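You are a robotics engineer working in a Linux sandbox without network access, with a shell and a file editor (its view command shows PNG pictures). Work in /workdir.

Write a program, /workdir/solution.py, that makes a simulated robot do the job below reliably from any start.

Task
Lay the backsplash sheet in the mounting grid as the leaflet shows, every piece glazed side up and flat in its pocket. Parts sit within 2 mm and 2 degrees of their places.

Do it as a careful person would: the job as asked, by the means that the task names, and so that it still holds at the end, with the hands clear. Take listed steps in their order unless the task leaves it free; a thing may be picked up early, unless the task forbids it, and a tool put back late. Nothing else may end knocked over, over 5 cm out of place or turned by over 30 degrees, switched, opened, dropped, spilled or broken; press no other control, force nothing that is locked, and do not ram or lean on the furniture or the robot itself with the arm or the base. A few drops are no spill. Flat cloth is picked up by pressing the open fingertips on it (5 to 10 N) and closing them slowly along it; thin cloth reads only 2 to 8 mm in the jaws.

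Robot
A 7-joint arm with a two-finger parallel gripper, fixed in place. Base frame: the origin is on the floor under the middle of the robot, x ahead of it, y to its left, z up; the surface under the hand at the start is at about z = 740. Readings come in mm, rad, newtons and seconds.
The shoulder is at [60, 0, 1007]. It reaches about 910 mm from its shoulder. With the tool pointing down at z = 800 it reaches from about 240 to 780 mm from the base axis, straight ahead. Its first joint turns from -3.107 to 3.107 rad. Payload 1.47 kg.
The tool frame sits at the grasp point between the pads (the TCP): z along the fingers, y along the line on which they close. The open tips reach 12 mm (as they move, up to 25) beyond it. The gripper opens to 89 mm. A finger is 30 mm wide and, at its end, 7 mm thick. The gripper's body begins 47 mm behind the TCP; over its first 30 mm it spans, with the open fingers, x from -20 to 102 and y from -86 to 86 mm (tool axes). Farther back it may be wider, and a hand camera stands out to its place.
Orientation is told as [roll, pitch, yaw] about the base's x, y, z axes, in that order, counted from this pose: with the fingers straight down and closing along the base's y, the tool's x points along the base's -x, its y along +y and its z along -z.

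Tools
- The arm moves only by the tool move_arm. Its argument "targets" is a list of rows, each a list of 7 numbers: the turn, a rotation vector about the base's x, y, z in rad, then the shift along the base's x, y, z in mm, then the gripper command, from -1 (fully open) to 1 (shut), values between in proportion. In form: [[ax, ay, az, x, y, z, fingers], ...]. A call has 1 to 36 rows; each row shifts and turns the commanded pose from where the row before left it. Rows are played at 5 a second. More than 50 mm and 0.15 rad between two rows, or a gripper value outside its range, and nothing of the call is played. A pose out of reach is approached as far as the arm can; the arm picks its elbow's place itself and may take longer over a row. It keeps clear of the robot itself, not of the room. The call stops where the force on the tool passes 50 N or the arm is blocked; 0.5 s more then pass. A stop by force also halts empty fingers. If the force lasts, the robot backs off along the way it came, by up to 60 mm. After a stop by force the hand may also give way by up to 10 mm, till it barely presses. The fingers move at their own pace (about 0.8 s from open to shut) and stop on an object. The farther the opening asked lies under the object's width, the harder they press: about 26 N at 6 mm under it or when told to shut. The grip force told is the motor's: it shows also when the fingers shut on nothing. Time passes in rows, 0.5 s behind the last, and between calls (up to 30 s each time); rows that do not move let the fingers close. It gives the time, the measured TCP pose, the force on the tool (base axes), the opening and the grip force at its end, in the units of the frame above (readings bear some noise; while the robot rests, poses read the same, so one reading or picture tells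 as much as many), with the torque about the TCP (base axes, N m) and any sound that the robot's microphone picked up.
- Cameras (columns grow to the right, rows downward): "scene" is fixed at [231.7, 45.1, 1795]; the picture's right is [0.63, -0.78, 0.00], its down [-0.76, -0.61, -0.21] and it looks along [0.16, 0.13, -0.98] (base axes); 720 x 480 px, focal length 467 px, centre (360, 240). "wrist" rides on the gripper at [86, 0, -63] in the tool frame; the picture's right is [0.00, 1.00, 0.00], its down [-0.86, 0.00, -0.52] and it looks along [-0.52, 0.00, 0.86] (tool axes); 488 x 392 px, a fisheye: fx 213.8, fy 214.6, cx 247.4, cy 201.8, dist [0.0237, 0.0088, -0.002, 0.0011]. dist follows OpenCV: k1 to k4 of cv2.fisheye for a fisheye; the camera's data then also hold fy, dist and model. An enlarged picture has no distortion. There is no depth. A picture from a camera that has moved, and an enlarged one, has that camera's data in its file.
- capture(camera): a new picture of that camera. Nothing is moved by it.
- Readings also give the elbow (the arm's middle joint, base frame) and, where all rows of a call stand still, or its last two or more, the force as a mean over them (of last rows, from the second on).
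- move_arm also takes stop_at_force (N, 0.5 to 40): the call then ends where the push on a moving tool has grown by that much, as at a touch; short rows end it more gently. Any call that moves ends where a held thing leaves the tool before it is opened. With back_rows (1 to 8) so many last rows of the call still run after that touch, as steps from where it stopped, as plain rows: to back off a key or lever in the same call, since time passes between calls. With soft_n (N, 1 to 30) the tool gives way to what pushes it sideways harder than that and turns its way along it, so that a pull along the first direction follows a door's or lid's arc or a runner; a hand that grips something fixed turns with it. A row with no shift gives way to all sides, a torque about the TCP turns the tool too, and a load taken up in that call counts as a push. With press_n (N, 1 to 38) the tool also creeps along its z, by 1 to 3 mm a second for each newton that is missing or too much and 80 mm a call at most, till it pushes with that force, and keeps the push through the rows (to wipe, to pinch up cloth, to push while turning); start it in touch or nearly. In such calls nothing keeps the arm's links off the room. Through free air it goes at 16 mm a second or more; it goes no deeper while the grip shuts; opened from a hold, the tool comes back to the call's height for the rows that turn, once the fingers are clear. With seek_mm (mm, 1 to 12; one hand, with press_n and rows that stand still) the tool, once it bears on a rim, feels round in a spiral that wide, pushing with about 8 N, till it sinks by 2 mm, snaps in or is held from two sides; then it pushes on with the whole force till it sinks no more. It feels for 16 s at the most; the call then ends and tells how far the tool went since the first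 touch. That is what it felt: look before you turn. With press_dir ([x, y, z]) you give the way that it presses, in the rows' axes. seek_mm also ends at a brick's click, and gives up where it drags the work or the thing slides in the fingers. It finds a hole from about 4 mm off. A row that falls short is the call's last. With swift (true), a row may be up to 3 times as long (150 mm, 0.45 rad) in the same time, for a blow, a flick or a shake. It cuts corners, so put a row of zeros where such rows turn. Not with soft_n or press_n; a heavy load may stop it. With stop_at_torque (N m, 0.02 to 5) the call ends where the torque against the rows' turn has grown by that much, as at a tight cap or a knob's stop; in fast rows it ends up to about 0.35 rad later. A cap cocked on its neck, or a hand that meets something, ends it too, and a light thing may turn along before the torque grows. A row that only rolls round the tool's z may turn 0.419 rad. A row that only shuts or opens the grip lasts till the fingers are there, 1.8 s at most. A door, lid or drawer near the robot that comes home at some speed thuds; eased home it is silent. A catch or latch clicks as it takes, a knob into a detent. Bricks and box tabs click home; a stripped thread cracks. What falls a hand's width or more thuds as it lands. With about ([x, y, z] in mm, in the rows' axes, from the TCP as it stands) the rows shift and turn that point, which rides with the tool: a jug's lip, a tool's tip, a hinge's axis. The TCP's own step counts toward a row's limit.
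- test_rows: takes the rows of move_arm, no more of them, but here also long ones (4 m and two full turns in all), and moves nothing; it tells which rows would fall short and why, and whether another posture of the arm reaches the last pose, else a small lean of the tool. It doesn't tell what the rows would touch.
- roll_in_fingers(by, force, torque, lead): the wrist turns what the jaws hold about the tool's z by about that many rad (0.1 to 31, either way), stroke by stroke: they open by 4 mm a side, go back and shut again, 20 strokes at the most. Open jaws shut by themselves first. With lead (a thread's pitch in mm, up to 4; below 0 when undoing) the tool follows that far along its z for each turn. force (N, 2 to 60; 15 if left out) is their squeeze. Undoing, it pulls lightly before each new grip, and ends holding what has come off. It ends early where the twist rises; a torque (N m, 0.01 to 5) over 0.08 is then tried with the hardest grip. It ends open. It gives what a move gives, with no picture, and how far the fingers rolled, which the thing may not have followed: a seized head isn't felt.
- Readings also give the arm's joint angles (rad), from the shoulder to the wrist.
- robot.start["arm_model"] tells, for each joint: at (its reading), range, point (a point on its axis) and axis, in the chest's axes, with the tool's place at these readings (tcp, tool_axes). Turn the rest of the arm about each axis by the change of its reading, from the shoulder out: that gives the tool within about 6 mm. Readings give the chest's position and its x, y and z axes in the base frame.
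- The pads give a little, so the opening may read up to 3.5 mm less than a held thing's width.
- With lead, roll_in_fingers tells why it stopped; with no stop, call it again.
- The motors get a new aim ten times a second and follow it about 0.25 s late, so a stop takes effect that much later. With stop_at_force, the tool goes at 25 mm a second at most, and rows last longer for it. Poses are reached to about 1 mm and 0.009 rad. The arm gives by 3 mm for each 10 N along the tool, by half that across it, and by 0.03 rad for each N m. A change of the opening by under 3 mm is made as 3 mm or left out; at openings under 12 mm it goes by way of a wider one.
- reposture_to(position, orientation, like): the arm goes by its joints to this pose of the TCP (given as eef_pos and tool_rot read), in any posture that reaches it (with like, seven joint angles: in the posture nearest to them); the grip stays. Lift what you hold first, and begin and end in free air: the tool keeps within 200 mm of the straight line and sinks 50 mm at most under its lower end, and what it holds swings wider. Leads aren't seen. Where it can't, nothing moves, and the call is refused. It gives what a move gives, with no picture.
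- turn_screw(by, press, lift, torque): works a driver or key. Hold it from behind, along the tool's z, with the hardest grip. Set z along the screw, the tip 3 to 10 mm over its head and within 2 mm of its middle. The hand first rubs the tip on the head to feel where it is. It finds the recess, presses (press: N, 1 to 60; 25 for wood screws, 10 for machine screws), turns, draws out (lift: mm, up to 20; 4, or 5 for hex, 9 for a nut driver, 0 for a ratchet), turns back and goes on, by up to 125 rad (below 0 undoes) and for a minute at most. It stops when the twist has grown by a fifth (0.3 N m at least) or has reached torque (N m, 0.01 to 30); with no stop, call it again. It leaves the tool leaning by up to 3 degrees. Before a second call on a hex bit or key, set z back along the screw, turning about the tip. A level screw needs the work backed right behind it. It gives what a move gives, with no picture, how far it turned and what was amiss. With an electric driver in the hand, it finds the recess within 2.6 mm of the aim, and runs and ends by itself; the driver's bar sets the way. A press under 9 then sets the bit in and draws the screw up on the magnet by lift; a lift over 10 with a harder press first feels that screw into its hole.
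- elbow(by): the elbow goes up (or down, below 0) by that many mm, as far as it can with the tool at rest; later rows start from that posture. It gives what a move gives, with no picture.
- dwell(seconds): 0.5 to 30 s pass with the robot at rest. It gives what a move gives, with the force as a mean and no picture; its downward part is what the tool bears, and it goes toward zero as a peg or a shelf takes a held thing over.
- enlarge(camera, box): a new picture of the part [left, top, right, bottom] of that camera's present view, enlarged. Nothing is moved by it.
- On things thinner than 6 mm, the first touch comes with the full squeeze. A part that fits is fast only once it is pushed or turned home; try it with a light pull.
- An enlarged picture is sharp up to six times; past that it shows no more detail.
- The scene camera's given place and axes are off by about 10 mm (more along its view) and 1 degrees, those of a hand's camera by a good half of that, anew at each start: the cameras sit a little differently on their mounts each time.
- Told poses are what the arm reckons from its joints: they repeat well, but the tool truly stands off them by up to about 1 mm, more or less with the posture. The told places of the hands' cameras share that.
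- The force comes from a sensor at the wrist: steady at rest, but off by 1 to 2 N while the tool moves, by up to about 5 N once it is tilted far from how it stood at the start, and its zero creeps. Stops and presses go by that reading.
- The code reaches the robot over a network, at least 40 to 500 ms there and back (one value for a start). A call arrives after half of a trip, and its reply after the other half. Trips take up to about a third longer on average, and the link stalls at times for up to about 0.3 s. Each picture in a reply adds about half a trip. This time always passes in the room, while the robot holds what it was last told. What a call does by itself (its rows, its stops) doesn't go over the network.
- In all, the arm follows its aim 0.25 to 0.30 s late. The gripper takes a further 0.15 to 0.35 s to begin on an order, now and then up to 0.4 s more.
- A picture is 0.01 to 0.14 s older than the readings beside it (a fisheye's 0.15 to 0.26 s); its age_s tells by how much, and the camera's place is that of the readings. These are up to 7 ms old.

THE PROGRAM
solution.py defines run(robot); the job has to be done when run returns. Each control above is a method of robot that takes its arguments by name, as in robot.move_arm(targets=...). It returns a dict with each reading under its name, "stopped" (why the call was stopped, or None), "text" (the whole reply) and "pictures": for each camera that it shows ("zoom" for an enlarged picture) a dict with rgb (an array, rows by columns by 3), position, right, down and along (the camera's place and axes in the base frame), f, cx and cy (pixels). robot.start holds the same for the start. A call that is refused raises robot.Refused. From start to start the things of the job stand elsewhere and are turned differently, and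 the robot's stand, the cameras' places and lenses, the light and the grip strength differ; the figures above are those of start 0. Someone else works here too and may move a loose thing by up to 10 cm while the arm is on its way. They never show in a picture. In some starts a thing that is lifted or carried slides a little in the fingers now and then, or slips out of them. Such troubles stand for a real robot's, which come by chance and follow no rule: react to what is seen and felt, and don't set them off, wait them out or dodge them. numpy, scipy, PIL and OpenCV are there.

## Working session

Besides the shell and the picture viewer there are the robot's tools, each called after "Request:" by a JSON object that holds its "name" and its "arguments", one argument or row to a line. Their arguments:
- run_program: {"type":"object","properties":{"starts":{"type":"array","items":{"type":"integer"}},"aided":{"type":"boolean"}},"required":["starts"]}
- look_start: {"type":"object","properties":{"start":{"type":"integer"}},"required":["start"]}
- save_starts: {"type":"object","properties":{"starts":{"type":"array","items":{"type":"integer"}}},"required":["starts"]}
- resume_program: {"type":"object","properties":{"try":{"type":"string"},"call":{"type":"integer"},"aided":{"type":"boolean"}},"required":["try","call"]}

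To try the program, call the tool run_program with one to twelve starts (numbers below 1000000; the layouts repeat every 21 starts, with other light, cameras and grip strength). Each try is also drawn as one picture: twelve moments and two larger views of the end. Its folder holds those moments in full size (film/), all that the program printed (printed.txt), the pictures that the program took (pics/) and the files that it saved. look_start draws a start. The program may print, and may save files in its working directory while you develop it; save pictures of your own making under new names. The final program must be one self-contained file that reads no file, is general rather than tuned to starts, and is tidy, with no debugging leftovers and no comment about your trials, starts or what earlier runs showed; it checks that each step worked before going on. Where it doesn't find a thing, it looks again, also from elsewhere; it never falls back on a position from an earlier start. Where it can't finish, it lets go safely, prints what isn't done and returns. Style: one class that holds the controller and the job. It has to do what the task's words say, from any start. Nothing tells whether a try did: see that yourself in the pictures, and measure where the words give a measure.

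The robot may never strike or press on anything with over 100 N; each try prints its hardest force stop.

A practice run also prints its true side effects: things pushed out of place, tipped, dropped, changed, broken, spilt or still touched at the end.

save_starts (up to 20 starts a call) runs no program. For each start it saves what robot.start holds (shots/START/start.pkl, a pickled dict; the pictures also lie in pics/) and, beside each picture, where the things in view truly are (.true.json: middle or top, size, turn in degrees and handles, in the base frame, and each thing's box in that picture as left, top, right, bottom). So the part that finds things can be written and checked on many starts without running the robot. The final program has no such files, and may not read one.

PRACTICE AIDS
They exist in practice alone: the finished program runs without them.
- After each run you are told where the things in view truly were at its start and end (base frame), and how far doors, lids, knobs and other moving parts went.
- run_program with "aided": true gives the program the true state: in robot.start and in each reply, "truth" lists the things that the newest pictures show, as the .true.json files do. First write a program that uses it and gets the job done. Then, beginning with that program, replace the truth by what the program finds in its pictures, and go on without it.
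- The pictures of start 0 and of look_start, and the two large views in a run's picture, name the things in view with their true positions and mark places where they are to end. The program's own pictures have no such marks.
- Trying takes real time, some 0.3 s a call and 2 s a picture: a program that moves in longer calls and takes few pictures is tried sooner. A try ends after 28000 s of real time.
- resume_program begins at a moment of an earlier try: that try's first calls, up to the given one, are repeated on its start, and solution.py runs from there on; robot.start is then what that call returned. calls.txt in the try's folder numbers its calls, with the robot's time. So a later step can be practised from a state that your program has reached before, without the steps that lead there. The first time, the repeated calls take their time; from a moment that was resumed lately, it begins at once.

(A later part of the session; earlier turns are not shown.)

```bash
cd /workdir && sed -n '860,1260p' solution.py
```

```text
    def ground(self, points, boxes, margin=0.0):
        """The height of what lies under points, or within a margin of there."""
        height = np.full(len(points), self.table)
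        for frame, size in boxes:
            normal = frame[:3, 2]
            rise = (size[2] / 2 - (points - frame[:3, 3]) @ normal) / normal[2]
            local = (points + np.outer(rise, Z) - frame[:3, 3]) @ frame[:3, :2]
            over = np.all(np.abs(local) < np.divide(size[:2], 2) + margin, 1)
            top = np.minimum(points[:, 2] + rise, put(frame, corners(size))[:, 2].max())
            height[over] = np.maximum(height, top)[over]
        return height

    def headroom(self, points, boxes, margin):
        return (points[:, 2] - self.ground(points, boxes, margin)).min()

    @staticmethod
    def footprint(kind, spacing):
        """Points over a piece's underside, in its own frame."""
        length, width, height = SIZES[kind]
        return lattice(*[np.linspace(-side / 2, side / 2, int(side / spacing) + 2)
                         for side in (length, width)], [-height / 2])

    def resting(self, kind, frame, boxes, load=(0, 0)):
        """How a piece must lie at a place: with its loaded spot as low as the ground allows."""
        local = self.footprint(kind, 4)
        flat = level(*frame[:3, 3], yaw_of(frame))
        under = self.ground(put(frame, local), boxes, -1.0)
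        middle, *slope = linprog([1, *load], -np.c_[np.ones(len(local)), local[:, :2]], -under,
                                 bounds=[(None, None), (-0.5, 0.5), (-0.5, 0.5)]).x
        flat[2, 3] = middle + SIZES[kind][2] / 2
        return flat @ pose(axes=turn([np.arctan(slope[1]), -np.arctan(slope[0]), 0]))

    # ------------------------------------------------------------------ planning

    @staticmethod
    def spins(kind):
        """The turns that leave a piece looking the same."""
        length, width, _ = SIZES[kind]
        return [level(0, 0, 0, angle)
                for angle in np.arange(0, 6.28, np.pi / 2 if length == width else np.pi)]

    def grips(self, kind, pitches):
        """Ways to hold a piece across its width, as (cost, tool pose in its frame)."""
        length, width, height = SIZES[kind]
        options = []
        deepest = min(height - 2, 11)
        for shift, depth, pitch in lattice(np.array([0, 0.1, -0.1, 0.2, -0.2]) * min(length, 150),
                                           (deepest, deepest - 2, 4), pitches):
            tips = (shift, 0, height / 2 - depth + 12 * abs(pitch))
            hand = pose(tips, TOOL_DOWN @ turn(Y * pitch)) @ pose(-Z * self.tip(width))
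            cost = 20 * abs(pitch) + abs(shift) / 8 + (deepest - depth) / 2
            options += [(cost, spin @ hand) for spin in self.spins(kind)]
        return sorted(options, key=lambda option: option[0])

    def can_take(self, kind, hand, boxes):
        """Whether the open jaws can come down to a pose."""
        opening = SIZES[kind][1] + JAW_PLAY
        if tilt_of(hand) > 0.6 or not self.within_reach(hand):
            return False
        way = [hand @ pose(-Z * back) for back in (0, 8, 25)]
        fingers = np.vstack([put(at, self.finger_points(opening)) for at in way])
        return (self.within_reach(way[-1], 1.0) and self.headroom(fingers, boxes, 2.0) > 0.8
                and all(self.clears_leaflet(at, opening) for at in way))

    def placing(self, kind, in_hand, place):
        """The best way to bring a held piece to a place, as (cost, piece's pose), or None.

        Far out the hand has to lean, and the piece goes in with one long edge first.
        """
        opening, load = SIZES[kind][1] + JAW_PLAY, put(in_hand, self.footprint(kind, 25))
        grip = inverse(in_hand)
        along = X if abs(grip[0, 0]) > abs(grip[1, 0]) else Y
        for roll in np.arange(0, 0.26, 0.025):
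            options = []
            for spin in self.spins(kind):
                for side in {roll, -roll}:
                    frame = place @ spin @ pose(axes=turn(along * side))
                    hand = frame @ grip
                    if self.within_reach(hand, 2.0) and self.clears_leaflet(hand, opening, load):
                        options.append((40 * roll + 0.3 * abs(self.twist(hand)), frame))
            if options:
                return min(options, key=lambda option: option[0])
        return None

    def plan_grip(self, piece, frame, pitches, pocket=None):
        """The best tool pose, in the piece's frame, to take it (and lay it); or None."""
        boxes, best, least = self.boxes(piece), None, np.inf
        for cost, grip in self.grips(piece.kind, pitches):
            if cost < least and self.can_take(piece.kind, frame @ grip, boxes):
                cost += 0.3 * abs(self.twist(frame @ grip))
                if pocket:
                    way = self.placing(piece.kind, inverse(grip), self.grid @ pocket.place)
                    cost += way[0] if way else np.inf
                if cost < least:
                    best, least = grip, cost
        return best

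    def on_table(self, point):
        """Whether a point is surely over the table: among the things on it, or by the boards."""
        things = [put(frame, corners(size)) for frame, size in self.boxes()]
        things += [put(frame, corners(size)) + 90 * self.grid[:3, :3] @ way
                   for frame, size in self.boards for way in (X, Y, -X)]
        hull = cv2.convexHull(np.float32(np.vstack(things)[:, :2]))
        return cv2.pointPolygonTest(hull, (float(point[0]), float(point[1])), True) > 15

    def awkwardness(self, kind, frame, boxes):
        """The cost of the best square grip on a piece that lies so; infinite if there is none."""
        return next((cost for cost, grip in self.grips(kind, [0])
                     if self.within_reach(frame @ grip, 12.0)
                     and self.can_take(kind, frame @ grip, boxes)), np.inf)

    def lies_well(self, kind, frame, boxes):
        """A piece's pose lying flat and free at this place, or None if it can't lie so there."""
        room = (-28, -14, 0, 20) if kind == "fallen" else (0,)
        points = put(frame, np.vstack([self.footprint(kind, 10) + Y * y for y in room]))
        support = self.ground(points, boxes, 4.0).max()
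        carried = np.mean(self.ground(points, boxes) > support - 0.5)
        if support > self.table + BOARD_SIZE[2] + 1 or carried < 0.85:
            return None
        frame = level(*frame[:2, 3], support + SIZES[kind][2] / 2, yaw_of(frame))
        return frame if self.awkwardness(kind, frame, boxes) == 0 else None

    @staticmethod
    def press_spot(piece, way):
        """Where to press on a piece to slide it: its leading part, or its raised part."""
        length, width, height = SIZES[piece.kind]
        inset = np.maximum(np.array([length, width]) / 2 - 9, 0)
        spot = unit(way - 8 * piece.frame[:3, 2] * (1, 1, 0)) @ piece.frame[:3, :2]
        spot *= min(inset / np.maximum(np.abs(spot), 1e-3)) if width > 20 else 0
        return np.r_[spot * (0.4 if tilt_of(piece.frame) < 0.05 else 1), height / 2]

    def sliding(self, piece, way, boxes):
        """The poses that a piece passes, 4 mm apart, as it is slid one way until it is blocked."""
        local, load = self.footprint(piece.kind, 4), self.press_spot(piece, way)[:2]
        frame = piece.frame
        while True:
            frame = self.resting(piece.kind, frame, boxes, load)
            highest = self.ground(put(frame, local), boxes, -1.0).max()
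            frame = moved(frame, way * 4)
            points = put(frame, local)
            under = self.ground(points, boxes, -1.0)
            climb = np.where(under > highest + 2, 0.5, 1 + 8 * np.tan(tilt_of(frame)))
            if np.any(under - points[:, 2] > climb):
                return
            yield frame

    def plan_slide(self, piece):
        """The best way to slide a piece to where it can be taken, or else nearer to the robot.

        Returns the spot to press on and the goal, or None.
        """
        kind, boxes, best, least = piece.kind, self.boxes(piece), None, 500
        inward = -heading(bearing(piece.frame[:3, 3]))
        angles = [yaw_of(self.grid) + angle for angle in np.radians(np.arange(0, 360, 12))]
        angles += [yaw_of(frame) + side * np.pi / 2 for frame, _ in self.boards for side in (1, -1)]
        for way in map(heading, angles + [angles[0] + np.pi / 2, angles[0] - np.pi / 2]):
            spot, earlier = self.press_spot(piece, way), np.inf
            cost = sum(120 for place, tried in self.slides
                       if np.linalg.norm(place - piece.frame[:3, 3]) < 10 and tried @ way > 0.8)
            for frame in islice(self.sliding(piece, way, boxes), 1, 50, 2):
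                cost += 8
                if cost >= least:
                    break
                frame = self.resting(kind, frame, boxes)
                now = self.awkwardness(kind, frame, boxes)
                shift = (frame[:3, 3] - piece.frame[:3, 3]) * (1, 1, 0)
                total = (cost + min(15 * max(now, earlier), max(500 - 2 * shift @ inward, 350))
                         + 150 * tilt_of(frame) + 60 * self.over_grid(frame, 0))
                earlier = now
                if (total < least and self.on_table(frame[:3, 3])
                        and self.plan_press(piece.frame, spot, shift) is not None):
                    best, least = (spot, frame), total
        return best

    def plan_press(self, frame, spot, shift, facing=None, quarters=(0, 2, 1, 3)):
        """A pose for the shut fingers to press on a spot of a piece and carry it along; or None.

        They grip best facing along the shift, but may be turned from that by quarter turns.
        """
        point = put(frame, spot)
        facing = np.arctan2(shift[1], shift[0]) if facing is None else facing
        for lean in np.arange(0, 0.7, 0.05):
            for quarter in quarters:
                hand = self.posed(np.zeros(3), facing + quarter * np.pi / 2,
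                                  lean * heading(bearing(point) - np.pi / 2))
                tips = self.shut_tips(hand)
                share = np.exp((tips @ frame[:3, 2]).min() - tips @ frame[:3, 2])
                hand = moved(hand, point - share @ tips / share.sum())
                way = [moved(hand, by) for by in (Z * 20, -Z * 4, shift, shift - Z * 12)]
                if all(self.within_reach(at, 6.0) and self.clears_leaflet(at, 0) for at in way):
                    return hand
        return None

    def plan_push(self, kind, frame, place):
        """Poses from and to which the shut fingers push in an edge that overhangs its pocket.

        They go a little too far, just over the height of the seated piece. Returns None if no such
        edge can be got at.
        """
        size, outline = np.array(SIZES[kind]), put(inverse(place), self.outline(kind, frame, 0))
        edges = [((outline @ out).max() - abs(size @ out) / 2, out)
                 for out in (SIDES[::2] if kind in BARS else SIDES)]
        for overhang, out in sorted(edges, key=lambda edge: -edge[0]):
            spot, way = (out + Z) * size / 2 + Z * 1.3, place[:3, :3] @ out
            back = way * (overhang + 3)
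            end = self.plan_press(place, spot, back, np.arctan2(way[1], way[0]), (1, 3))
            if overhang > 1.2 and end is not None:
                end = moved(end, way * ((put(place, spot) - self.shut_tips(end)) @ way).max())
                fingers = put(moved(end, back), self.finger_points(0))
                if self.headroom(fingers, self.grid_boxes() + self.laid_boxes(), 1.0) > 0.5:
                    return moved(end, back), moved(end, -2.5 * way)
        return None

    # ------------------------------------------------------------------ getting to know the bench

    def grid_outline(self, margin=20):
        return put(self.grid, corners((GRID_SIZE[0] + 2 * margin, GRID_SIZE[1] + 2 * margin, 0)))

    def overlook(self, point, facing, height):
        """Move the camera high over a point, tipped up so that it looks nearly straight down."""
        hand = self.posed(np.zeros(3), facing, 0.2 * heading(facing - np.pi / 2))
        eye = np.r_[point[:2], self.table + height]
        hand = moved(hand, eye - put(hand, self.camera[:3, 3]))
        return self.lifted(hand, 0)

    def search_grid(self):
        """Look round from high up until the grid is seen from right above it."""
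        ahead = bearing(self.hand[:3, 3])
        for swing in (0, 0.6, -0.6, 1.2, -1.2):
            point = SHOULDER + 540 * heading(ahead + swing)
            for _ in range(3):
                self.reposture(self.overlook(point, bearing(point), 440))
                view = self.capture()
                self.measure_cast(view)
                self.grid = self.spot_grid(view)
                if self.grid is None:
                    break
                if np.linalg.norm(self.grid[:2, 3] - point[:2]) < 120:
                    return
                point = self.grid[:3, 3]
        raise RuntimeError("the mounting grid isn't to be seen")

    def calibrate(self, views):
        """Fit the grid, and how the camera sits on the hand, to pictures from different poses."""
        self.grid, agreement = self.fit_grid(views, self.grid, (24, 12, 5, 3, 2),
                                             mount_leeway=[5, 5, 8, 0.012, 0.012, 0.012])
        if agreement < 0.8:
            raise RuntimeError("the pictures of the grid don't agree")

    def learn_bench(self):
        """Find the grid, calibrate the camera on it, survey the bench and feel its height."""
        self.mount, views = np.eye(4), []
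        self.search_grid()
        facing = yaw_of(self.grid) + np.pi / 2
        for x, angle in ((0, 0), (70, 1.5), (-70, -1.5)):
            self.go(self.overlook(put(self.grid, (x, -10, 0)), facing + angle, 360), rest=2)
            views.append(self.close_up(self.grid_outline(30)))
            self.calibrate(views)
        self.survey()

        self.jaws = 0.0
        for side in (-1, 1):
            spot = put(self.grid, (side * FLOOR_SPOT[0], FLOOR_SPOT[1], self.tip(0) + 35))
            self.travel(self.posed(spot, facing - side * 1.5), rest=2)
            views.append(self.capture())
            if not self.track_grid(views[-1]):
                raise RuntimeError("the grid has been moved")
        self.go(moved(self.aim, -Z * 27), stop_at_force=4)
        if not self.touch(16):
            raise RuntimeError("the grid's floor wasn't felt")
        error = Z * (self.hand[2, 3] - self.tip(0) - self.grid[2, 3])
        self.go(moved(self.aim, Z * 70), rest=2)
        views.append(self.capture())
        if not self.track_grid(views[-1]):
            raise RuntimeError("the grid has been moved")
        self.table += error[2]
        self.grid = moved(self.grid, error)
        self.boards = [(moved(frame, error), size) for frame, size in self.boards]
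        self.calibrate(views)

    def prepare(self):
        for _ in range(4):
            try:
                return self.learn_bench()
            except self.troubles as trouble:
                print(f"Looking again: {trouble}")
                self.follow(self.lifted(self.aim, self.table + 280))
        raise RuntimeError("the grid couldn't be made out")

    def track_grid(self, *views, reaches=(5, 2.5, 1.5)):
        """Refine the grid's pose in pictures; returns whether the grid is still there."""
        frame, agreement = self.fit_grid(views, self.grid, reaches, (3, 3, 1e-3, 1e-5, 1e-5, 0.02),
                                         blockers=self.piece_boxes())
        if agreement > 0.55:
            self.grid = frame
        return agreement > 0.55

    def refind_grid(self):
        """Look for the grid where it may have been moved to, from higher and higher up."""
        last = self.grid
        for height in (190, 260, 370):
            self.travel(self.viewpoint(put(last, corners((100, 100, 0))), height), rest=2)
            view = self.capture()
            self.grid = self.spot_grid(view)
            if self.grid is not None and self.track_grid(view, reaches=(12, 5, 2.5, 1.5)):
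                return
            self.grid = last
        raise RuntimeError("the grid isn't where it was")

    def survey(self, shift=np.zeros(3)):
        """Look over the bench from three places and note the leaflet, boards and loose pieces."""
        facing, views = yaw_of(self.grid) + np.pi / 2, []
        xs = (300, 0, -300) if put(inverse(self.grid), self.hand[:3, 3])[0] > 0 else (-300, 0, 300)
        for x in xs:
            point = put(self.grid, shift + (x, 10, 0))
            self.travel(self.overlook(point, facing, 375), rest=2)
            span = level(*self.eye_now()[:2], self.table, facing)
            views.append(self.close_up(put(span, lattice((-290, 270), (-190, 190), [0]))))
        if not self.track_grid(views[1], reaches=(8, 4, 2.5)):
            self.refind_grid()
        self.leaflet = self.find_leaflet(views) or self.leaflet
        self.boards = self.find_boards(views)
        self.loose, pieces = [], self.find_pieces(views)
        for piece in pieces:
            piece.frame = self.resting(piece.kind, piece.frame, self.boxes())
        self.loose = pieces

    def eye_now(self):
        return put(self.hand, self.camera[:3, 3])

    # ------------------------------------------------------------------ one piece

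    def outline(self, kind, frame, margin):
        return put(frame, corners(np.add(SIZES[kind], (2 * margin, 2 * margin, 0))))

    def look_at(self, kind, frame, facing=None, aside=0.0):
        """A close picture of a piece from above."""
        height = 140 + 0.15 * SIZES[kind][0]
        self.travel(self.viewpoint(self.outline(kind, frame, 6), height, facing, aside), rest=2)
        return self.close_up(self.outline(kind, frame, 16))

    def locate(self, piece, views, reaches):
        """Fit a loose piece: flat on what is under it if that suits the pictures, else freely."""
        length, width, height = SIZES[piece.kind]
        frame, agreement = self.fit_piece(views, piece.kind, piece.frame, reaches,
                                          (10, 10, 6, 0.25 if width > 20 else 0.06, 0.25, 0.3))
        under = self.ground(put(frame, self.footprint(piece.kind, 10)), self.boxes(piece), -2.0)
        levels = set(np.round(under, 1))
        if np.any(np.isclose(under, self.grid[2, 3] + RIB_HEIGHT)):
            levels.add(self.grid[2, 3])
        free, needed = frame, agreement - 0.15
        slope = abs(free[2, 0]) if piece.kind in BARS else tilt_of(free)
        for z in levels:
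            close = slope < 0.17 and abs(z + height / 2 - free[2, 3]) < 3 + length / 50
            if close or agreement < 0.85:
                flat = level(*free[:2, 3], z + height / 2, yaw_of(free))
                flat, support = self.fit_piece(views, piece.kind, flat, (4, 2, 1.2),
                                               (3, 3, 0.15, 1e-4, 1e-4, 0.05))
                if support > (needed if close else max(needed, agreement + 0.1)):
                    frame, agreement, needed = flat, support, support
        underside = put(frame, self.footprint(piece.kind, 10))
        laid = self.ground(underside, self.laid_boxes(), -3.0)
        if agreement < 0.62 or np.any((laid > self.table) & (laid > underside[:, 2] + 6)):
            self.false_leads.append(piece)
            raise RuntimeError(f"the {piece.kind} piece isn't where it was seen")
        if piece.kind in BARS:                      # the jaws will undo any roll
            frame = frame @ pose(axes=turn(-X * np.arctan2(frame[2, 1], frame[2, 2])))
        piece.frame = frame

    def examine(self, piece, pocket):
        """Look closely at a loose piece, also from both sides if one look may mislead."""
        grip = self.plan_grip(piece, piece.frame, [0], pocket)
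        facing = None if grip is None else self.unposed(piece.frame @ grip)[3]
        self.jaws = SIZES[piece.kind][1] + JAW_PLAY
        views = [self.look_at(piece.kind, piece.frame, facing)]
        self.locate(piece, views, (12, 6, 3, 1.5))
        if tilt_of(piece.frame) > 0.01 or self.over_grid(piece.frame, 30) or piece.kind in BARS:
            facing = self.unposed(self.hand)[3]
            views += [self.look_at(piece.kind, piece.frame, facing, aside) for aside in (45, -45)]
            if piece.kind == "liner":
                self.check_side(piece, views)
            self.locate(piece, views, (8, 4, 2.5, 1.5))
        return views

    def check_side(self, piece, views):
        """Note it if the liner lies on its side."""
        lying = self.resting(piece.kind, piece.frame, self.boxes(piece))
        for spin in self.spins(piece.kind):
            frame, agreement = self.fit_piece(views, "fallen", lying @ spin, (8, 4, 2.5, 1.5),
                                              (10, 10, 6, 0.06, 0.25, 0.3))
            if agreement > 0.6 and self.shows_back(views, frame):
                piece.kind, piece.frame = "fallen", frame

    def bring_fingers(self, hand):
        """Shut the fingers and bring them a little way over a pose."""
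        self.jaws = 0.0
        near = np.linalg.norm(self.aim[:2, 3] - hand[:2, 3]) < 30
        turning = abs(self.twist(hand) - self.twist(self.aim)) > 0.3
        (self.go if near and not turning else self.travel)(moved(hand, Z * 20))

    def feel(self, kind, frame, spot, shift=np.zeros(3), give=0.0):
```

```bash
cd /workdir && sed -n '1260,1660p' solution.py
```

```text
    def feel(self, kind, frame, spot, shift=np.zeros(3), give=0.0):
        """Touch a spot of a piece, which may give way by so much, with the shut fingers.

        Returns how much higher the spot was than thought, or None if nothing was felt.
        """
        facing = None if shift.any() else self.unposed(self.aim)[3]
        hand = self.plan_press(frame, spot, shift, facing)
        if hand is None:
            raise RuntimeError(f"the {kind} piece is out of reach")
        self.bring_fingers(hand)
        if self.follow(moved(hand, Z * 7), stop_at_force=4, rest=0) and not self.touch(13 + give):
            return None
        return (self.shut_tips(self.hand) - self.shut_tips(hand))[:, 2].mean()

    def drag(self, force, shift, stride=4.0):
        """Press on what the fingers touch, carry it along and rise."""
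        pressing = dict(press_n=force, press_dir=[0, 0, -1], stop_at_force=force + 10)
        self.follow(self.aim, rest=2, **pressing)
        self.follow(moved(self.aim, shift), stride=stride, **pressing)
        self.go(moved(self.aim, Z * 20), stride=10.0)

    def push(self, start, end):
        """Come down beside a piece, push it until the fingers truly stand at a pose, and rise."""
        self.bring_fingers(start)
        way = unit(end[:3, 3] - start[:3, 3])
        free = self.settle(start, (2, 1, 0.6, 0.02, 0.02, 0.03))
        for _ in range(4):
            missing = (end[:3, 3] - self.hand[:3, 3]) @ way
            if free and missing > 0.4:
                free = self.follow(moved(self.aim, way * missing), stride=2.0, stop_at_force=5)
        self.go(moved(self.aim, Z * 20 - way * 2), stride=10.0)

    def slide(self, piece):
        """Slide a piece to where it can be taken; returns False if there is no such place."""
        plan = self.plan_slide(piece)
        if plan is None:
            return False
        spot, goal = plan
        shift = (goal[:3, 3] - piece.frame[:3, 3]) * (1, 1, 0)
        self.slides.append((piece.frame[:3, 3], unit(shift)))
        give = max(self.headroom(put(piece.frame, [spot * (1, 1, -1)]), self.boxes(piece), 0), 0)
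        if self.feel(piece.kind, piece.frame, spot, shift, give) is None:
            raise RuntimeError(f"the {piece.kind} piece wasn't felt")
        self.drag(5, shift)
        piece.frame = goal
        return True

    def roll_over(self, piece):
        """Roll the fallen liner onto its back, with a pad's rubber edge just past its middle."""
        _, width, height = SIZES[piece.kind]
        self.jaws = width + 14
        spot = put(piece.frame, (0, 2 - self.jaws / 2, height / 2 + self.tip(self.jaws) + 3))
        hands = [self.posed(spot, yaw_of(piece.frame @ spin)) for spin in self.spins(piece.kind)]
        hand = min(hands, key=lambda hand: abs(self.twist(hand)))
        self.travel(moved(hand, Z * 10))
        if not (self.settle(hand, (3, 0.6, 1, 0.02, 0.02, 0.03)) and self.touch(6)):
            raise RuntimeError("the liner wasn't felt")
        self.drag(5, piece.frame[:3, 1] * (width + 1), stride=2.0)
        piece.frame = moved(piece.frame, piece.frame[:3, 1] * 0.6 * width)

    def approach(self, piece, grip):
        """Bring the open jaws over a piece."""
        self.jaws = SIZES[piece.kind][1] + JAW_PLAY
        above = piece.frame @ grip @ pose(-Z * 25)
        if np.linalg.norm(offset(self.aim, above) * (1, 1, 1, 100, 100, 100)) > 10:
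            self.travel(above, rest=2)

    def pick(self, piece, grip):
        """Take a piece and lift it off."""
        kind, width = piece.kind, SIZES[piece.kind][1]
        self.approach(piece, grip)
        if not self.settle(piece.frame @ grip, (1.5, 1.0, 0.45, 0.012, 0.012, 0.02)):
            raise RuntimeError(f"something is in the way of taking the {kind} piece")
        self.set_jaws(max(width - 8, 0))
        if abs(self.reading["opening"] - width + 1) > 3:
            raise RuntimeError(f"the jaws missed the {kind} piece")
        self.loose = [other for other in self.loose if other is not piece]
        self.held = piece
        piece.in_hand = self.squared(inverse(self.hand) @ piece.frame)
        self.check_hold(HOLDS[:1])
        self.go(moved(self.aim, Z * 6), stride=6.0)

    def squared(self, in_hand):
        """A piece's pose in the hand once the pads have centred it and laid its sides flat."""
        across = in_hand[:3, :2] @ np.round(in_hand[1, :2])
        result = pose(axes=turn(np.cross(across, Y)) @ in_hand[:3, :3])
        return moved(result, (in_hand[0, 3], np.median(self.centres), in_hand[2, 3]))

    def check_hold(self, holds=HOLDS):
        """Measure how the held piece sits in the fingers, where it may have slid."""
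        piece = self.held
        if not self.holding():
            raise RuntimeError(f"the {piece.kind} piece has slipped out")
        before = self.hand @ piece.in_hand
        view = self.close_up(self.outline(piece.kind, before, 14))
        if piece.kind not in BARS:
            view.blockers = []
        order = [0, 1, 2, 3, 4, 5] if abs(piece.in_hand[1, 1]) > 0.7 else [1, 0, 2, 4, 3, 5]
        best = 0.4
        for handicap, reaches, leeway in holds:
            frame, agreement = self.fit_piece([view], piece.kind, before, reaches,
                                              np.take(leeway, order))
            score = agreement - handicap - 0.08 * abs(offset(before, frame)[order[0]])
            if score > best:
                best, piece.in_hand = score, inverse(self.hand) @ frame
        self.centres.append(piece.in_hand[1, 3])

    def let_go(self):
        """Open just enough and rise off the piece, which is loose again until it is checked."""
        piece, self.held = self.held, None
        self.set_jaws(SIZES[piece.kind][1] + JAW_PLAY)
        self.go(moved(self.aim, Z * 20), stride=10.0, rest=0)
        return piece

    def hover(self, place):
        """The tool pose that holds the piece just over a place, or None if there is none."""
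        way = self.placing(self.held.kind, self.held.in_hand, place)
        if way is None:
            return None
        hand = way[1] @ inverse(self.held.in_hand)
        return self.lifted(hand, self.ground(put(hand, self.load()), self.boxes(), 12).max() + 6)

    def rim_viewpoint(self, hand):
        """A tool pose near another, from which the camera sees the grid's rim on its own side."""
        way = heading(self.unposed(hand)[3])
        rim = (self.grid_outline(0) @ way).max()
        missing = max(rim - 25 - put(hand, self.camera[:3, 3]) @ way, 0)
        for rise in (0, 30, 60):
            spot = moved(hand, way * max(missing - 0.4 * rise, 0))
            height = self.ground(put(spot, self.load()), self.boxes(), 30).max() + CLEARANCE
            spot = self.lifted(spot, height + rise)
            if self.within_reach(spot, 1.0) and self.clears_leaflet(spot, self.jaws, self.load()):
                return spot
        return self.lifted(hand, self.table + 110)

    def line_up(self, pocket):
        """Bring the held piece over its pocket by sight; returns the tool's pose for laying it."""
        for _ in range(4):
            above = self.hover(self.grid @ pocket.place)
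            if above is None:
                return None
            self.travel(self.rim_viewpoint(above), rest=2)
            views = [self.capture()]
            if self.track_grid(*views):
                self.travel(above, rest=2)
                self.check_hold()
                views.append(self.capture())
            if len(views) == 1 or not self.track_grid(*views):
                self.refind_grid()
                continue
            way = self.placing(self.held.kind, self.held.in_hand, self.grid @ pocket.place)
            if way is None:
                return None
            goal = way[1] @ inverse(self.held.in_hand)
            if np.linalg.norm(offset(self.hand, goal)[:2]) < 15:
                return goal
        raise RuntimeError("the pocket couldn't be lined up")

    def insert(self, pocket):
        """Lower the held piece into its pocket as far as the fingers can go with it."""
        length, width, _ = SIZES[self.held.kind]
        fingers = np.vstack([self.finger_points(width + play) for play in (0, JAW_PLAY)])
        tolerances = (0.4, 0.4, 0.7, 0.02, 0.01, 0.6 / length)
        for _ in range(3):
            goal = self.line_up(pocket)
            if goal is None:
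                return False
            bottom = put(goal, self.load())[:, 2].min() - self.grid[2, 3]
            room = self.headroom(put(goal, fingers), self.grid_boxes() + self.laid_boxes(), 0.5)
            lowest = max(-bottom - 8, 0.5 - room)
            ready = max(RIB_HEIGHT + 1.5 - bottom, lowest)
            if not self.settle(moved(goal, Z * ready), tolerances):
                self.settle(moved(goal, Z * (ready + 4)), tolerances)
            met = self.touch(self.hand[2, 3] - goal[2, 3] - lowest, 4.0)
            miss = self.hand[:3, 3] - goal[:3, 3]
            if bottom + miss[2] < RIB_HEIGHT - 1.5 or not met and np.hypot(*miss[:2]) < 1.1:
                break
        pocket.blocked = met and bottom + miss[2] > max(RIB_HEIGHT, bottom + lowest) + 2.5
        if pocket.blocked:
            raise RuntimeError(f"something lies in the pocket for the {pocket.kind} piece")
        return True

    def set_down(self):
        """Put the held piece on the nearest free spot of a board."""
        piece, boxes = self.held, self.boxes()
        now = self.hand @ piece.in_hand
        steps = lattice(range(-100, 101, 20), range(-100, 101, 20), [0])
        spots = [spot for frame, _ in self.boards for spot in put(frame, steps)]
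        for spot in sorted(spots, key=lambda spot: np.linalg.norm(spot - now[:3, 3])):
            for angle in np.radians([0, 30, -30, 60, -60, 90]):
                place = self.lies_well(piece.kind, level(*spot, yaw_of(now) + angle), boxes)
                above = None if place is None else self.hover(place)
                if above is not None:
                    self.travel(above)
                    self.touch(40, 3.0)
                    piece.frame = place
                    self.loose.append(self.let_go())
                    return
        raise RuntimeError(f"no free spot for the {piece.kind} piece")

    def shows(self, view, kind, frame):
        """Whether a piece's face has the colour of its glaze in a picture."""
        points = self.face_points(kind, frame)
        rgb = self.sample(view, points)[self.visible(view, points)]
        return len(rgb) > 0 and self.glaze_measure(view, kind, frame)(rgb).mean() > 0.35

    def confirm(self, pocket):
        """Feel and see that a piece lies flat in its pocket; work it in with a fingertip if not."""
        kind = pocket.kind
        for nudges_left in range(2 if kind in BARS else 4, -1, -1):
            place = self.grid @ pocket.place
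            proud = self.feel(kind, place, Z * SIZES[kind][2] / 2)
            self.go(moved(self.aim, Z * 15), stride=15.0, rest=0)
            pocket.blocked = proud is not None and proud > SEATED
            if proud is None or proud < -2.5:
                break
            facing = self.unposed(self.hand)[3]
            if not pocket.blocked:
                return any(self.shows(self.look_at(kind, place, facing, aside), kind, place)
                           for aside in (0, 60, -60))
            view = self.look_at(kind, place, facing)
            frame, agreement = self.fit_piece(
                [view], kind, moved(place, Z * proud), (8, 4, 2.5, 1.5), (4, 4, 3, 0.1, 0.05, 0.05),
                self.piece_boxes())
            if (agreement < 0.55 or not nudges_left or proud > RIB_HEIGHT + 3
                    or not self.track_grid(self.capture())):
                break
            self.work_in(kind, frame, self.grid @ pocket.place)
        return False

    def work_in(self, kind, frame, place):
        """Bring a piece that lies on the ribs over its pocket.

        It is pushed if there is room for that, else dragged by the part that the rib holds up.
        """
        push = self.plan_push(kind, frame, place)
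        if push:
            self.push(*push)
            return
        flat, home = level(*frame[:3, 3], yaw_of(frame)), (place - frame)[:3, 3] * (1, 1, 0)
        raised = min(SIDES, key=lambda side: home @ flat[:3, :3] @ side)
        spot = raised * np.maximum(np.divide(SIZES[kind], 2) - 24, 0) + Z * SIZES[kind][2] / 2
        stroke = home + 8 * unit(home)
        if self.feel(kind, flat, spot, stroke) is not None:
            self.drag(9, stroke)

    # ------------------------------------------------------------------ the job

    def choose(self, pocket):
        """The piece to go on with: whatever lies over the pocket, else the handiest of its kind."""
        place = self.grid @ pocket.place
        pieces = [piece for piece in self.loose if self.covers(
            pocket.kind, place, put(piece.frame, self.footprint(piece.kind, 8)), 0).any()]
        if pocket.blocked and not pieces:
            pieces = [SimpleNamespace(kind=pocket.kind, frame=moved(place, Z * 3), score=0)]
        pocket.blocked = False
        pieces = pieces or [piece for piece in self.loose if piece.kind == pocket.kind]
        if not pieces:
            raise RuntimeError(f"no loose {pocket.kind} piece is in sight")
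        return max(pieces, key=lambda piece: piece.frame[2, 3] / 20 + 2 * piece.score
                   - np.linalg.norm(piece.frame[:3, 3] - SHOULDER) / 300)

    def attempt(self, pocket):
        """One go at filling a pocket, at clearing it, or at making a piece easier to take."""
        kind, felt_proud, piece = pocket.kind, pocket.blocked, self.choose(pocket)
        views = self.examine(piece, pocket)
        if piece.kind == "fallen":
            return self.set_upright(piece)
        if piece.kind != kind:
            return self.relocate(piece, self.carry_aside, self.slide)
        self.visits.append(piece.frame[:3, 3])
        visits = np.sum(np.linalg.norm(self.visits - piece.frame[:3, 3], axis=1) < 8)
        usable = PITCHES if kind in BARS else PITCHES[:3]
        grip = self.plan_grip(piece, piece.frame, usable, pocket) if visits % 3 else None
        home = self.pocket_at(kind, piece.frame, 10)
        if home and home.kind == kind and not home.filled:
            proud = offset(self.grid @ home.place, piece.frame)[2]
            if proud < RIB_HEIGHT + 2 if grip is None else proud < SEATED and not felt_proud:
                self.loose = [other for other in self.loose if other is not piece]
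                return self.sign_off(home)
        if grip is not None:
            self.approach(piece, grip)
            views.append(self.close_up(self.outline(kind, piece.frame, 10)))
            self.locate(piece, views, (4, 2.5, 1.5))
            if not self.can_take(kind, piece.frame @ grip, self.boxes(piece)):
                grip = self.plan_grip(piece, piece.frame, usable, pocket)
        if grip is None:
            return self.relocate(piece, self.slide, self.carry_aside)
        self.pick(piece, grip)
        if not self.insert(pocket):
            return self.set_down()
        self.let_go()
        return self.sign_off(pocket)

    def sign_off(self, pocket):
        pocket.filled = self.confirm(pocket)
        if not pocket.filled:
            raise RuntimeError(f"the {pocket.kind} piece didn't go into its pocket")

    def carry_aside(self, piece):
        """Take a piece in any way and put it on a free spot; returns False if there is no grip."""
        grip = self.plan_grip(piece, piece.frame, PITCHES)
        if grip is not None:
            self.pick(piece, grip)
            self.set_down()
        return grip is not None

    @staticmethod
    def relocate(piece, *means):
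        """Bring a piece elsewhere by the first means that suits it."""
        if not any(way(piece) for way in means):
            raise RuntimeError(f"the {piece.kind} piece can't be taken as it lies")

    def set_upright(self, piece):
        """One step toward turning the fallen liner glazed side up; then it is looked at anew."""
        if self.lies_well(piece.kind, piece.frame, self.boxes(piece)) is not None:
            self.roll_over(piece)
        else:
            self.relocate(piece, self.carry_aside, self.slide)
        piece.kind = "liner"

    def free_hand(self):
        """After a mishap: put down what is still held, and rise."""
        if self.holding():
            with suppress(*self.troubles):
                self.set_down()
        holding, self.held = self.holding(), None
        if holding:
            self.touch(60, 3.0)
        self.jaws = min(max(self.jaws, self.reading["opening"] + JAW_PLAY), FULL_OPENING)
        self.follow(self.aim, self.lifted(self.aim, self.table + 70))

    def fill(self, pocket):
        """Fill a pocket; after each mishap the bench is looked over anew, from other places."""
        lost = False
        for number in range(12):
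            try:
                if lost:
                    self.survey(45 * heading(2.4 * number))
                if abs(self.reading["joint angles"][2]) > 0.6:
                    self.go(self.lifted(self.aim, self.table + 120))
                    self.reposture(self.aim)
                lost = False
                self.attempt(pocket)
            except self.troubles as trouble:
                print(f"Looking again: {trouble}")
                self.free_hand()
                lost = True
            if pocket.filled:
                return
        raise RuntimeError(f"a {pocket.kind} piece couldn't be laid")

    def inspect(self):
        """Look over the whole sheet; returns whether every piece is still in its pocket."""
        facing, doubtful = yaw_of(self.grid) + np.pi / 2, self.pockets
        for x in (0, 110, -110):
            self.travel(self.overlook(put(self.grid, (x, -10, 0)), facing, 320), rest=2)
            view = self.close_up(self.grid_outline(30))
            if not self.track_grid(view):
                self.refind_grid()
            doubtful = [p for p in doubtful if not self.shows(view, p.kind, self.grid @ p.place)]
            if not doubtful:
                return True
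        for pocket in doubtful:
            pocket.filled = False
        return False

    def run(self):
        try:
            self.prepare()
            for _ in range(3):
                for pocket in self.pockets:
                    if not pocket.filled:
                        self.fill(pocket)
                if self.inspect():
                    break
                self.survey()
        except self.troubles as trouble:
            print(f"Stopped: {trouble}")
        self.free_hand()
        missing = [pocket.kind for pocket in self.pockets if not pocket.filled]
        print(f"Not laid: {', '.join(missing)}" if missing else "The sheet is laid.")


def run(robot):
    SheetLayer(robot).run()
```

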